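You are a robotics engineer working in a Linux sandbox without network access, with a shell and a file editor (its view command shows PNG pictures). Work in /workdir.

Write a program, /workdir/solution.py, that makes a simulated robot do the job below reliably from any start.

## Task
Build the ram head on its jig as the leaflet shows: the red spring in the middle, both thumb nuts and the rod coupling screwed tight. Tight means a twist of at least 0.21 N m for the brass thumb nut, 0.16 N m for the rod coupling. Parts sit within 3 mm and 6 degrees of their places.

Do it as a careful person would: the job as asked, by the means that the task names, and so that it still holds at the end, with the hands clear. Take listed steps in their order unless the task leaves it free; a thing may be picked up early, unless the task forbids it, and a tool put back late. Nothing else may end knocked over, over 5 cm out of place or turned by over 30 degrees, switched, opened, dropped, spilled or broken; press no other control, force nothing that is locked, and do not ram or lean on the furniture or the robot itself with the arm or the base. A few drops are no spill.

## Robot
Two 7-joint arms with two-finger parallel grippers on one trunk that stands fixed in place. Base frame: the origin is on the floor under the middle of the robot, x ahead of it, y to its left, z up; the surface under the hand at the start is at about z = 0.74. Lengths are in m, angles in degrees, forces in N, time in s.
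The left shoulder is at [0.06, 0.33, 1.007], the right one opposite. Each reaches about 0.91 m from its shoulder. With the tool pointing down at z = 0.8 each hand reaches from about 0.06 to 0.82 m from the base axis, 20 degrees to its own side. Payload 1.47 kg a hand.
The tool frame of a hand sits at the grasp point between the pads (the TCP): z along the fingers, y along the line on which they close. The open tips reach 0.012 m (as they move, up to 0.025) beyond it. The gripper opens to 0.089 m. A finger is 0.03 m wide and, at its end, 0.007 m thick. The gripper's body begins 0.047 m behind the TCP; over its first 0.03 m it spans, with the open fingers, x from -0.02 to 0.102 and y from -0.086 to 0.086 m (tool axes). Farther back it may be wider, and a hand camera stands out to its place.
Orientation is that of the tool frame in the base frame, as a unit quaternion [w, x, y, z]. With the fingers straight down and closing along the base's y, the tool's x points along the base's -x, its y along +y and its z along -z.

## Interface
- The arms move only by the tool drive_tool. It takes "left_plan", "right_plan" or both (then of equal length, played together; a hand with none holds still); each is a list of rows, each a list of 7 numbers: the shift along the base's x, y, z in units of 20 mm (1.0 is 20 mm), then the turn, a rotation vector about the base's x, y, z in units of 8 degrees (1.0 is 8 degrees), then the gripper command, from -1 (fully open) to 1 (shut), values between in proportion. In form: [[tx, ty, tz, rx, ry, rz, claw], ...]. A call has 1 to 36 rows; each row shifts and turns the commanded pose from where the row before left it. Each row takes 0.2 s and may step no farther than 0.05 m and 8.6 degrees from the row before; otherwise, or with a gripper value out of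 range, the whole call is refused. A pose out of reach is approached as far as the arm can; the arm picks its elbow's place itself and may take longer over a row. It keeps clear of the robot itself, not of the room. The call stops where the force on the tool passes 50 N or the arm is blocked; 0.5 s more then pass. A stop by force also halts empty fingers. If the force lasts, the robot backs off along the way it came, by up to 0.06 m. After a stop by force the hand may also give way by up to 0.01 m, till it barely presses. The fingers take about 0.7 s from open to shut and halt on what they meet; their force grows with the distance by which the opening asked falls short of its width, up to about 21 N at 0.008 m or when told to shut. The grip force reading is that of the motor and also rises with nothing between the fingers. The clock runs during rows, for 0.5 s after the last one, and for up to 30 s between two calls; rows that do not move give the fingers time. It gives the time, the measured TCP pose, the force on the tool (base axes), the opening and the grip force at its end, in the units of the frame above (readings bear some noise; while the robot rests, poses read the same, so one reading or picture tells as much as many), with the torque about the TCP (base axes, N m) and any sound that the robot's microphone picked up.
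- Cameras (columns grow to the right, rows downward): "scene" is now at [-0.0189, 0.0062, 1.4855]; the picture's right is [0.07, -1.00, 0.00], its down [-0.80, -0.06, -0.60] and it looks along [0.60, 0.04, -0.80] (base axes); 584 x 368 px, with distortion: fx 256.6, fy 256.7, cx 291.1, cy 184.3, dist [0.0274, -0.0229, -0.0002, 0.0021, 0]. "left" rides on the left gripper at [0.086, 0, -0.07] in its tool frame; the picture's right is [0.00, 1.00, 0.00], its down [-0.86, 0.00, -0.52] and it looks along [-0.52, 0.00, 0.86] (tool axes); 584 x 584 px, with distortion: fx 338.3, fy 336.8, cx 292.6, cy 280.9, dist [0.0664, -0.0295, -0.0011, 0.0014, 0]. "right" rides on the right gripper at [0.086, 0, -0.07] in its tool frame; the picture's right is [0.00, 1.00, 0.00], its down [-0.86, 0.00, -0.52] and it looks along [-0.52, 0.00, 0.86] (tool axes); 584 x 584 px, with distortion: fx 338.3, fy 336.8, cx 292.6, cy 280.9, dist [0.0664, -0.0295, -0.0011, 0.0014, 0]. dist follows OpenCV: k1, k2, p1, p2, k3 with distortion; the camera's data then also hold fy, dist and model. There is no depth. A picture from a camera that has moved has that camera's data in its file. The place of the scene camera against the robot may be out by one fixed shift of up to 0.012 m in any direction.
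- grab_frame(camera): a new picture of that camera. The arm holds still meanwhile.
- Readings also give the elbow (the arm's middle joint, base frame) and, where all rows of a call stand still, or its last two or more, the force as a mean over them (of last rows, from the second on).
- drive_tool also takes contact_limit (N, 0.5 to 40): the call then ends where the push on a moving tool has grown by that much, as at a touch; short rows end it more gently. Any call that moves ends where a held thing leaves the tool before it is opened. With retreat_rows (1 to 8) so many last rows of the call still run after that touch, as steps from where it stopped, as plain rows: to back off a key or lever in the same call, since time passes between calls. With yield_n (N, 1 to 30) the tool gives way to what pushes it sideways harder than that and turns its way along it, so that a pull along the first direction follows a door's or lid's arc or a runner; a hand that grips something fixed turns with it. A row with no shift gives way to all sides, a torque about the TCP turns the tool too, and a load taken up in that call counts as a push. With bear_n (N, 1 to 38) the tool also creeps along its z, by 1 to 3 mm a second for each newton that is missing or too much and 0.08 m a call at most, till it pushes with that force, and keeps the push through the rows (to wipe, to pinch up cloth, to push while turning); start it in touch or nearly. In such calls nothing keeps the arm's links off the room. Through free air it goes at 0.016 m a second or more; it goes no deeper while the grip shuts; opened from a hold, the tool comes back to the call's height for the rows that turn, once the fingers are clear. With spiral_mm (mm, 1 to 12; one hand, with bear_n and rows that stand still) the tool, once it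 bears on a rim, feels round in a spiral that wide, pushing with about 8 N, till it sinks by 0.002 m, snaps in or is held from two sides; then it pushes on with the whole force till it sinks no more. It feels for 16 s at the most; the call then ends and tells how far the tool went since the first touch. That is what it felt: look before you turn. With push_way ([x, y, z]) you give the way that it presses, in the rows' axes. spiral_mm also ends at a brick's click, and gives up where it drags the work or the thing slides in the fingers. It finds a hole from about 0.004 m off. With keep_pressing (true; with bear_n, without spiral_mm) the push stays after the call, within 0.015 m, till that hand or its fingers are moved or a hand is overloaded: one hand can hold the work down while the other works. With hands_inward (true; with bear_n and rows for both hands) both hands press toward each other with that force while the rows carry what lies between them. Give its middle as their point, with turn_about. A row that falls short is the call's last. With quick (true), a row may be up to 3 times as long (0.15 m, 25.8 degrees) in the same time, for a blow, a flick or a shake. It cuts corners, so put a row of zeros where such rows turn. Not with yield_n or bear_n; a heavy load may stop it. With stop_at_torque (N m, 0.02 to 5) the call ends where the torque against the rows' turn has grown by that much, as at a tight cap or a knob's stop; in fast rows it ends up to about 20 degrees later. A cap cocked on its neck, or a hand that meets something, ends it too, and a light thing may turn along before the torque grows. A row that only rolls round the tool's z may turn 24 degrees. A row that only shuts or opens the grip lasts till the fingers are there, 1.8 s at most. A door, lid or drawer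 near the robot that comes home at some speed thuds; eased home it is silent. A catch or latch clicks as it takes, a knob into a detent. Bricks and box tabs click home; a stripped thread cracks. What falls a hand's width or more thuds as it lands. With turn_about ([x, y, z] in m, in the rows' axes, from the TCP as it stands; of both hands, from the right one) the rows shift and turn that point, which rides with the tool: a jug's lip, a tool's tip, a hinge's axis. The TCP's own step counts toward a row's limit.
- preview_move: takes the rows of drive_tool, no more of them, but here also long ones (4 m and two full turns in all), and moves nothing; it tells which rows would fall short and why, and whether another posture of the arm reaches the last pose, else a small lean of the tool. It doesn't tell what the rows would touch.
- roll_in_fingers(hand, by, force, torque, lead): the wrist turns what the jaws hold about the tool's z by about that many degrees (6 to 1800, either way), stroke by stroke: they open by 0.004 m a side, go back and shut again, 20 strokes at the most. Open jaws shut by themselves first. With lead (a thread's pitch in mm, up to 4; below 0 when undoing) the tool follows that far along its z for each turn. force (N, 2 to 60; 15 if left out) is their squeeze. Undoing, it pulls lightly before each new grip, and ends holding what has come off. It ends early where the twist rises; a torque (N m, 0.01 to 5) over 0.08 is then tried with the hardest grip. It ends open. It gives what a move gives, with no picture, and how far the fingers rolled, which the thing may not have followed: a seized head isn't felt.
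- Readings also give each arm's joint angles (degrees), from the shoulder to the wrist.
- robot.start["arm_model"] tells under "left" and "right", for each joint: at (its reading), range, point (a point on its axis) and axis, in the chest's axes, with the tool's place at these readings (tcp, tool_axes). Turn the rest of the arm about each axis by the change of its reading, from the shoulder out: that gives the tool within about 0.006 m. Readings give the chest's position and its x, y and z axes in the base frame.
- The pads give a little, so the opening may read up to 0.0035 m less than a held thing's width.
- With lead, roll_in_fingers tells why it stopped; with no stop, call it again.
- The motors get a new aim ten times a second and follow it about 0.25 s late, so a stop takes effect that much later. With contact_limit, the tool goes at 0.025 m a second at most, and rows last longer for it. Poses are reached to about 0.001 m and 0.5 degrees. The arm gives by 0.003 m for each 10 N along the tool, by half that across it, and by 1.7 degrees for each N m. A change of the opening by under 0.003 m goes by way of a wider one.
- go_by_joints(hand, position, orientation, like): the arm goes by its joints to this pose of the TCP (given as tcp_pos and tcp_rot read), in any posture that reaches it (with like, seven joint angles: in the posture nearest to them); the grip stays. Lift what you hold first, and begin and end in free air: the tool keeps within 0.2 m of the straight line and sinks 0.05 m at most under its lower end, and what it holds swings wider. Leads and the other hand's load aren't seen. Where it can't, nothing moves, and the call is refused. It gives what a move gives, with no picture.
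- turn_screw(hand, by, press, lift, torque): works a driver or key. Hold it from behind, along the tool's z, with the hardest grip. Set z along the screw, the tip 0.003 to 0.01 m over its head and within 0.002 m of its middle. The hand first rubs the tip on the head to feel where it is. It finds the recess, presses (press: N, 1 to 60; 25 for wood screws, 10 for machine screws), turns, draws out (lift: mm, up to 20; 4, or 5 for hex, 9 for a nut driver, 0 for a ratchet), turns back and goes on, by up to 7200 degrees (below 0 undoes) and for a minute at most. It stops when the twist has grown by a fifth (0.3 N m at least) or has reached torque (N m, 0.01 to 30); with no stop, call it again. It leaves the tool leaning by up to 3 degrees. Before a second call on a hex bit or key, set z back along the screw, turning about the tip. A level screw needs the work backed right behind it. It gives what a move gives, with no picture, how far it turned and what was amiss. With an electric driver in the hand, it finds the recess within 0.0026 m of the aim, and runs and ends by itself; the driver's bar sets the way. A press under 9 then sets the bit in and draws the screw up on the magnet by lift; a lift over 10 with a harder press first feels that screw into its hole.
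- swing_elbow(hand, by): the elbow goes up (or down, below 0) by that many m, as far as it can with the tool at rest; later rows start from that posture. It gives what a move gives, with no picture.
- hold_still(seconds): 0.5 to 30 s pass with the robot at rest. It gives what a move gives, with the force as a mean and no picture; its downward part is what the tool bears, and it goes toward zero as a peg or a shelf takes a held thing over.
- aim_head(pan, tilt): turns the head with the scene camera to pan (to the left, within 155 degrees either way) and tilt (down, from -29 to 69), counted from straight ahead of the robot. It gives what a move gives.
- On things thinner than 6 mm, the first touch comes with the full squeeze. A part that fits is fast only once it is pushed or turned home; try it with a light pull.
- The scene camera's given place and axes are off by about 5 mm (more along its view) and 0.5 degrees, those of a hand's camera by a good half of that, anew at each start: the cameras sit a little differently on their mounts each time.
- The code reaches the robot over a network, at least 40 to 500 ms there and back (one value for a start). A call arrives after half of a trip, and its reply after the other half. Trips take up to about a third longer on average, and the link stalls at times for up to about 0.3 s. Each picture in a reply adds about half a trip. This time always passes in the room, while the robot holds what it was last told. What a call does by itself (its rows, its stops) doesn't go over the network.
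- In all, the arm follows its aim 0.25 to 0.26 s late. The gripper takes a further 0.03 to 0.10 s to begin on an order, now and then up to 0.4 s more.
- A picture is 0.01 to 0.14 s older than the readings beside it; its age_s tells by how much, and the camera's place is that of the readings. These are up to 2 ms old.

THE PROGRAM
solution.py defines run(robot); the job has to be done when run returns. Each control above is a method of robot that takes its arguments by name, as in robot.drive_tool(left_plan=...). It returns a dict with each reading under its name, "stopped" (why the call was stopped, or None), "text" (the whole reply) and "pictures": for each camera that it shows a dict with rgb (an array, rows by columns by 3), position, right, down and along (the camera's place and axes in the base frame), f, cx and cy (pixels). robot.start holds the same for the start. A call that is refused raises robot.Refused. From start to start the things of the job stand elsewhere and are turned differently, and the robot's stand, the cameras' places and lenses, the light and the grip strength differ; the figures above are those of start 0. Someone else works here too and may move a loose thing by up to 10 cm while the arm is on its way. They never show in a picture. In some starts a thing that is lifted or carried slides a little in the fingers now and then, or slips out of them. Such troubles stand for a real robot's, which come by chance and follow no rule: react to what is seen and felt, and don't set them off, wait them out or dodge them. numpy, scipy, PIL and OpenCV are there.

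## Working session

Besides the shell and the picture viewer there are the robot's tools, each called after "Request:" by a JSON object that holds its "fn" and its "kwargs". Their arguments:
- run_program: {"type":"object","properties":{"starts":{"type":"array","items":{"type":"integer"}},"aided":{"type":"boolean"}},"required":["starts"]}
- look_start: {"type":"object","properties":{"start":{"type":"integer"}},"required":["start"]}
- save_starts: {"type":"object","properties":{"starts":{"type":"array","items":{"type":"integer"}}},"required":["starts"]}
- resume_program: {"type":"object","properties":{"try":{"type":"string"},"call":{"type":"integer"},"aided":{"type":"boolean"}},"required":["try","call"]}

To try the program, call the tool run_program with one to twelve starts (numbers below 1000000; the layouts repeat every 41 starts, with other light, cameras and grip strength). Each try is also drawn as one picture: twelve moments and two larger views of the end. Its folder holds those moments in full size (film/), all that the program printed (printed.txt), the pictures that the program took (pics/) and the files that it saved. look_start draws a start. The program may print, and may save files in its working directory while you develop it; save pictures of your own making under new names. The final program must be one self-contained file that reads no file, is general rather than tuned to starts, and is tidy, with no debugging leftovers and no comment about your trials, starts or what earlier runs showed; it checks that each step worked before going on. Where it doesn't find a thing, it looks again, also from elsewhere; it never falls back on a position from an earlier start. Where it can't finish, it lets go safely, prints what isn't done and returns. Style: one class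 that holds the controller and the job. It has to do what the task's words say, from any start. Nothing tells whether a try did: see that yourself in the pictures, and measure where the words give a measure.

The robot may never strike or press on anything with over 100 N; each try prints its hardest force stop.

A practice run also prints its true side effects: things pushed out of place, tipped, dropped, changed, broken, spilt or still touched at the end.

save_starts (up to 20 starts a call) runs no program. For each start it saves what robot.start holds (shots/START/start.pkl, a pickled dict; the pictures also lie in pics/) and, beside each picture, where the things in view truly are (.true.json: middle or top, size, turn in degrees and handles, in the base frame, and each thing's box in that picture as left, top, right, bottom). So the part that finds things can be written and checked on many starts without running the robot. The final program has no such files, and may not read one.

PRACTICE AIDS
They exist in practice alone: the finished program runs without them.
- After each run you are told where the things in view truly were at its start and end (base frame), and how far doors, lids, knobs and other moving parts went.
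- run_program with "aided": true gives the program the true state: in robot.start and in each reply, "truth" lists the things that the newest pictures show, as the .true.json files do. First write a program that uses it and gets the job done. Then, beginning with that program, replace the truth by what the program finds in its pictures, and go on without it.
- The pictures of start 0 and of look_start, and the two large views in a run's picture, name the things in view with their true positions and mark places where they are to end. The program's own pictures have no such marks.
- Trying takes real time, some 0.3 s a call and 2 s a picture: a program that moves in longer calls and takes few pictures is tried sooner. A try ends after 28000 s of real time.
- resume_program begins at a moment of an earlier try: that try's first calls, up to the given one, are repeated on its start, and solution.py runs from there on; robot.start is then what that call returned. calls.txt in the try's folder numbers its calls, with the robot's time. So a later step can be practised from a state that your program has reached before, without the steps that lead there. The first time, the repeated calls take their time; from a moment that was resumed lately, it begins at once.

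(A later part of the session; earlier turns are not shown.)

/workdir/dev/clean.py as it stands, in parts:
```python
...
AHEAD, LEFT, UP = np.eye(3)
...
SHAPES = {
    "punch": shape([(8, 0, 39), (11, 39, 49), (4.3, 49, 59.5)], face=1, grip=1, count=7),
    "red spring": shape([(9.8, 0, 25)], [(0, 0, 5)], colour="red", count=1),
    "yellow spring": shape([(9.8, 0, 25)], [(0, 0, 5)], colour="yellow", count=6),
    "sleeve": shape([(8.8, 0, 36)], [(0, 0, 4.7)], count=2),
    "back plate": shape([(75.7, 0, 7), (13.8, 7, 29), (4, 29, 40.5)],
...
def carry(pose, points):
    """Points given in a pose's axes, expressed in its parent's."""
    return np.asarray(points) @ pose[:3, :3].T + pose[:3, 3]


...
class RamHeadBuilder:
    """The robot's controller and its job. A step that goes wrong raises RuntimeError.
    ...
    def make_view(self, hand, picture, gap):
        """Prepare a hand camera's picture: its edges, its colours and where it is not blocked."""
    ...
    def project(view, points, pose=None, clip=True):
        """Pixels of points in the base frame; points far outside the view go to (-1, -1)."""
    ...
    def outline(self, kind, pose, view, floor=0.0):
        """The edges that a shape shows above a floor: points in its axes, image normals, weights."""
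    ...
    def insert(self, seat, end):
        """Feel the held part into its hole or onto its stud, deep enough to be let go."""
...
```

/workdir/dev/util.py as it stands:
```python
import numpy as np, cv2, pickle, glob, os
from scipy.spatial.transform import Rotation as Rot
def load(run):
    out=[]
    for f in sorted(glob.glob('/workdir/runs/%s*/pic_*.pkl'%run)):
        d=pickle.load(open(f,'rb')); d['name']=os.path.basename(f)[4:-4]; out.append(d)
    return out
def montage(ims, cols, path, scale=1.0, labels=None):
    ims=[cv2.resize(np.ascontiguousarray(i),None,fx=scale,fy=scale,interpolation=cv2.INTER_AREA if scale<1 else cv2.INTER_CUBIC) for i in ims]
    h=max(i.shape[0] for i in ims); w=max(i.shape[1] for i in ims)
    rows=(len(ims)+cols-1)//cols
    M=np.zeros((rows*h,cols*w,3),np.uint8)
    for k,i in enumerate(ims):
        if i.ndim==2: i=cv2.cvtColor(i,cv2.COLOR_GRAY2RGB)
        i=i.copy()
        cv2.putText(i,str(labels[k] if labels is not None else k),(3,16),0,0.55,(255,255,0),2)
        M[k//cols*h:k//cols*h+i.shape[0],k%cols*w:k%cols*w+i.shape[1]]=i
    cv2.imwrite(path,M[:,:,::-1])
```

```bash
cd /workdir/runs/010_start0; head -40 calls.txt; head -30 log.txt | cut -c1-260; ls pics | wc -l; grep -c ' look ' log.txt
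```

```text
1 4.3 s drive_tool
2 10.2 s drive_tool
3 11.6 s hold_still
4 11.9 s grab_frame
5 15.2 s drive_tool
6 16.5 s hold_still
7 16.9 s grab_frame
8 20.8 s drive_tool
9 22.2 s hold_still
10 22.5 s grab_frame
11 25.7 s drive_tool
12 27.1 s hold_still
13 27.5 s grab_frame
14 31.6 s drive_tool
15 32.9 s hold_still
16 33.2 s grab_frame
17 36.1 s drive_tool
18 37.5 s hold_still
19 37.8 s grab_frame
20 42.9 s drive_tool
21 46.4 s drive_tool
22 47.8 s hold_still
23 48.1 s grab_frame
24 51.1 s drive_tool
25 52.5 s hold_still
26 52.8 s grab_frame
27 56.4 s drive_tool
28 57.8 s hold_still
29 58.1 s grab_frame
30 62.1 s drive_tool
31 63.5 s hold_still
32 63.9 s grab_frame
33 67.2 s drive_tool
34 68.6 s hold_still
35 68.9 s grab_frame
36 72.4 s drive_tool
37 73.8 s hold_still
38 74.2 s grab_frame
39 83.0 s drive_tool
40 84.4 s hold_still
   1    4.3     . drive left 12  [0.3287 0.4492 1.0494] [90.   0.2  0. ]  gap 0.0886 F [-0.9, -0.2, 0.4] J [32, -50, -37, 134, -27, 90, -83]  
   2   10.2     . drive right 24  [ 0.4795 -0.4705  0.9916] [-180.2   12.    -0.4]  gap 0.0891 F [0.0, 0.2, 0.8] J [-8, -14, -11, 131, 2, 52, -20]  
   4   11.6   look right gap 0.0891
   5   15.2     . drive right 6  [ 0.4822 -0.279   0.9932] [-180.    12.1    0.2]  gap 0.0891 F [-0.2, -0.1, -0.5] J [0, -18, 7, 135, 1, 52, 7]  
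   7   16.5   look right gap 0.0891
   8   20.8     . drive right 6  [ 0.4782 -0.0889  0.9921] [-180.    12.1    0.3]  gap 0.0891 F [0.0, 0.1, 0.6] J [8, -6, 24, 122, -5, 54, 34]  
  10   22.2   look right gap 0.0891
  11   25.7     . drive right 6  [ 0.6803 -0.0924  0.973 ] [-180.4   34.9   -0.4]  gap 0.0891 F [-0.1, 0.1, -0.4] J [9, 19, 16, 104, -38, 29, 51]  
  13   27.1   look right gap 0.0891
  14   31.6     . drive right 6  [ 0.6793 -0.2781  0.9724] [-180.    35.     0.1]  gap 0.0891 F [-1.1, 1.0, 0.0] J [-12, 11, 17, 118, -18, 17, 20]  
  16   32.9   look right gap 0.0891
  17   36.1     . drive right 6  [ 0.6788 -0.4702  0.972 ] [-179.9   34.9    0. ]  gap 0.0891 F [0.2, 0.5, 0.3] J [-36, 14, 24, 115, 9, 19, -23]  
  19   37.5   look right gap 0.0891
  20   42.9     . drive right 14  [ 0.3301 -0.4496  1.0483] [-90.3   0.1  -0.1]  gap 0.0891 F [-0.2, -0.3, 1.0] J [-48, -38, 17, 135, 11, 82, -125]  
  21   46.4     . drive left 12  [0.4811 0.4707 0.9938] [180.3  11.6   0. ]  gap 0.0886 F [0.3, 0.8, 1.3] J [24, -18, -40, 130, -11, 54, -10]  
  23   47.8   look left gap 0.0886
  24   51.1     . drive left 6  [0.4801 0.2796 0.9948] [179.9  12.1  -0.2]  gap 0.0886 F [-0.1, 0.5, 0.6] J [31, -20, -21, 134, -12, 53, 16]  
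  26   52.5   look left gap 0.0886
  27   56.4     . drive left 6  [0.481  0.0917 0.9942] [179.8  12.1  -0.1]  gap 0.0886 F [0.1, 0.4, 0.2] J [38, -6, -6, 122, -9, 54, 36]  
  29   57.8   look left gap 0.0886
  30   62.1     . drive left 6  [0.68   0.0878 0.9709] [180.6  35.2   0.7]  gap 0.0886 F [0.0, 0.5, 0.0] J [36, 19, -14, 105, -21, 25, 41]  
  32   63.5   look left gap 0.0886
  33   67.2     . drive left 6  [0.68   0.2801 0.9726] [180.1  35.3   0. ]  gap 0.0886 F [0.2, -0.1, 0.3] J [15, 10, -10, 119, -5, 16, 9]  
  35   68.6   look left gap 0.0886
  36   72.4     . drive left 6  [0.6807 0.4708 0.9733] [180.   34.6  -0.1]  gap 0.0886 F [-0.6, 0.7, -0.1] J [-9, 13, -4, 113, 23, 21, -32]  
  38   73.8   look left gap 0.0886
  39   83.0     . drive left 14  [0.5481 0.0093 0.9203] [226.8   0.1   0. ]  gap 0.0886 F [1.0, 0.1, 0.5] J [33, 24, 1, 93, 0, 63, 80]  
  41   84.4   look left gap 0.0886
  42   88.8     . drive left 12  [0.5342 0.0179 0.8885] [146.6  29.9  -0.3]  gap 0.0886 F [-0.8, 0.5, -0.4] J [20, 11, 12, 131, -11, 9, 9]  
  44   90.2   look left gap 0.0886
330
162
```

```bash
cd /workdir/dev; cat tv.py; cat > rl.py <<'EOF'
"""load a dbg run"""
import sys, glob, json, pickle, re, time
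sys.path.insert(0,'/workdir/dev')
import subprocess
src=''.join(open('/workdir/dev/%s.py'%p).read() for p in ('p0_head','p1_motion','p2_vision','p3_plan','p4_job'))
exec(compile(src,'/workdir/dev/clean.py','exec'))
from util import montage
np.set_printoptions(suppress=True, precision=4, linewidth=250)
def pickles(path):
    out=[]
    with open(path,'rb') as f:
        while True:
            try: out.append(pickle.load(f))
            except EOFError: return out
class Run:
    def __init__(s,name):
        s.d='/workdir/runs/%s/'%name
        s.log=open(s.d+'log.txt').read().splitlines()
        looks=[l.split() for l in s.log if ' look ' in l[:22]]
        pics=[p for p in sorted(glob.glob(s.d+'pics/*.png'),key=lambda p:int(p.split('/')[-1].split('_')[0])) if not p.split('/')[-1].startswith('000_')]
        s.looks={int(l[0]):(l[3],float(l[5]),p) for l,p in zip(looks,pics)}
        s.states=pickles(s.d+'states.pkl'); 
        try: s.notes=pickles(s.d+'notes.pkl')
        except FileNotFoundError: s.notes=[]
    def builder(s,n):
        st=[x for k,x in s.states if k<=n]
        st=st[-1] if st else s.states[0][1]
        b=RamHeadBuilder.__new__(RamHeadBuilder); b.__dict__.update(pickle.loads(pickle.dumps(st)))
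        maps=sorted(glob.glob(s.d+'map_*.npz')); m=[p for p in maps if int(p[-8:-4])<=n] or maps[:1]
        z=np.load(m[-1]); b.relief,b.on_mat=z['relief'],z['on_mat']
        return b
    def view(s,b,n):
        hand,gap,p=s.looks[n]
        pic=json.load(open(p[:-4]+'.json')); pic['rgb']=cv2.imread(p)[:,:,::-1]
        v=b.make_view(hand,pic,gap); v.n=n
        return v
def overlay(t,v,kind,pose,half=45,k=4,draw=True,floor=0.0,at=None):
    c=t.project(v,carry(pose if at is None else at,[SHAPES[kind].height*0.7*UP]))[0]
    M=np.float32([[k,0,-k*(c[0]-half)],[0,k,-k*(c[1]-half)]])
    im=cv2.warpAffine(v.rgb,M,(int(2*half*k),int(2*half*k)),flags=cv2.INTER_CUBIC)
    if draw:
        for p in t.project(v,carry(pose,t.outline(kind,pose,v,floor).points)): cv2.circle(im,tuple(np.rint(M@[*p,1]).astype(int)),1,(255,0,255),-1)
    return im
EOF
cat > a1.py <<'EOF'
from rl import *
r=Run('010_start0'); ims=[];L=[]
for nt in r.notes[:6]:
    b=r.builder(nt['n']); v=r.view(b,nt['n'])
    half=70 if nt['tag']=='hold' else 40; k=160/half
    ims+= [overlay(b,v,nt['kind'],nt['before'],half,k,False),overlay(b,v,nt['kind'],nt['before'],half,k),overlay(b,v,nt['kind'],nt['pose'],half,k,at=nt['before'])]
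    L+=['%d %s'%(nt['n'],nt['tag']),'prior','fit %.2f'%nt['score']]
montage(ims,6,'/tmp/a.png',1.0,L)
EOF
python3 a1.py
```

```text
import sys, json, time; sys.path.insert(0,'/workdir/dev')
from util import *
np.set_printoptions(suppress=True,precision=4,linewidth=170)
os.system('cd /workdir/dev; cat p0_head.py p1_motion.py p2_vision.py p3_plan.py p4_job.py > clean.py')
from clean import *
def mk(s):
    st=pickle.load(open('/workdir/shots/%d/start.pkl'%s,'rb'))
    return RamHeadBuilder(Record(start=st))
def views(t,s):
    fs=sorted(glob.glob('/workdir/runs/006_start%d/pic_*.pkl'%s))
    return [t.make_view(f.split('_')[-1][:-4],pickle.load(open(f,'rb'))['pic'],0.089) for f in fs]
def truth(s): return json.load(open('/workdir/shots/%d/pics/000_scene.true.json'%s))['things']
def errs(t,s):
    th=truth(s); E=[]
    for f in t.loose:
        p=carry(f.pose,SHAPES[f.kind].height/2*UP); n=min(th,key=lambda a:apart(a['centre'],p))
        if apart(n['centre'],p)<0.015: E.append((p-n['centre'])*1000)
    E=np.array(E); print('   err mean',E.mean(0).round(2),'rms',np.sqrt((E**2).mean(0)).round(2),'max',abs(E).max(0).round(1))
def mapimg(t):
    h=t.terrain()-t.bench
    im=cv2.applyColorMap((np.sqrt(np.clip(h/0.28,0,1))*255).astype(np.uint8),cv2.COLORMAP_TURBO)[:,:,::-1].copy()
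    im[~t.on_mat]//=2
    return cv2.resize(im[::-1,::-1],None,fx=0.5,fy=0.5,interpolation=cv2.INTER_AREA)
if __name__=='__main__':
  for s in map(int,sys.argv[1:]):
    t=mk(s); V=views(t,s); T=[time.time()]
    t.scan=lambda: V[:6]+V[10:16]
    it=iter(V[6:10]+V[16:]); t.view_jig=lambda *a: next(it)
    def acc(c,least,f=t.accept):
        f(c,least)
        if least!=0.4: print('   rej',least,[(x.kind[:6],round(x.score,2),round(lean(x.pose)),carry(x.pose,0.03*UP)[:2].round(3).tolist()) for x in sorted(c,key=lambda c:-c.score) if not any(x is p for p in t.loose) and (lean(x.pose)>45 or not any(apart(x.pose[:3,3],p.pose[:3,3])<0.015 for p in t.loose))][:7])
    t.accept=acc
    t.survey(); print(s,t.jig[:3,3],'%.0f s'%(time.time()-T[0])); errs(t,s)
    print('   missing',{k:t.missing(k) for k in PARTS if t.missing(k)})
    print('   accepted',{k:[(round(p.score,2),)+((round(lean(p.pose)),) if lean(p.pose)>1 else ()) for p in t.loose if p.kind==k] for k in PARTS})
    cv2.imwrite('/tmp/map%d.png'%s,mapimg(t)[:,:,::-1])
    del t.accept,t.scan,t.view_jig
    pickle.dump(t.__dict__,open('/tmp/state%d.pkl'%s,'wb'))
```

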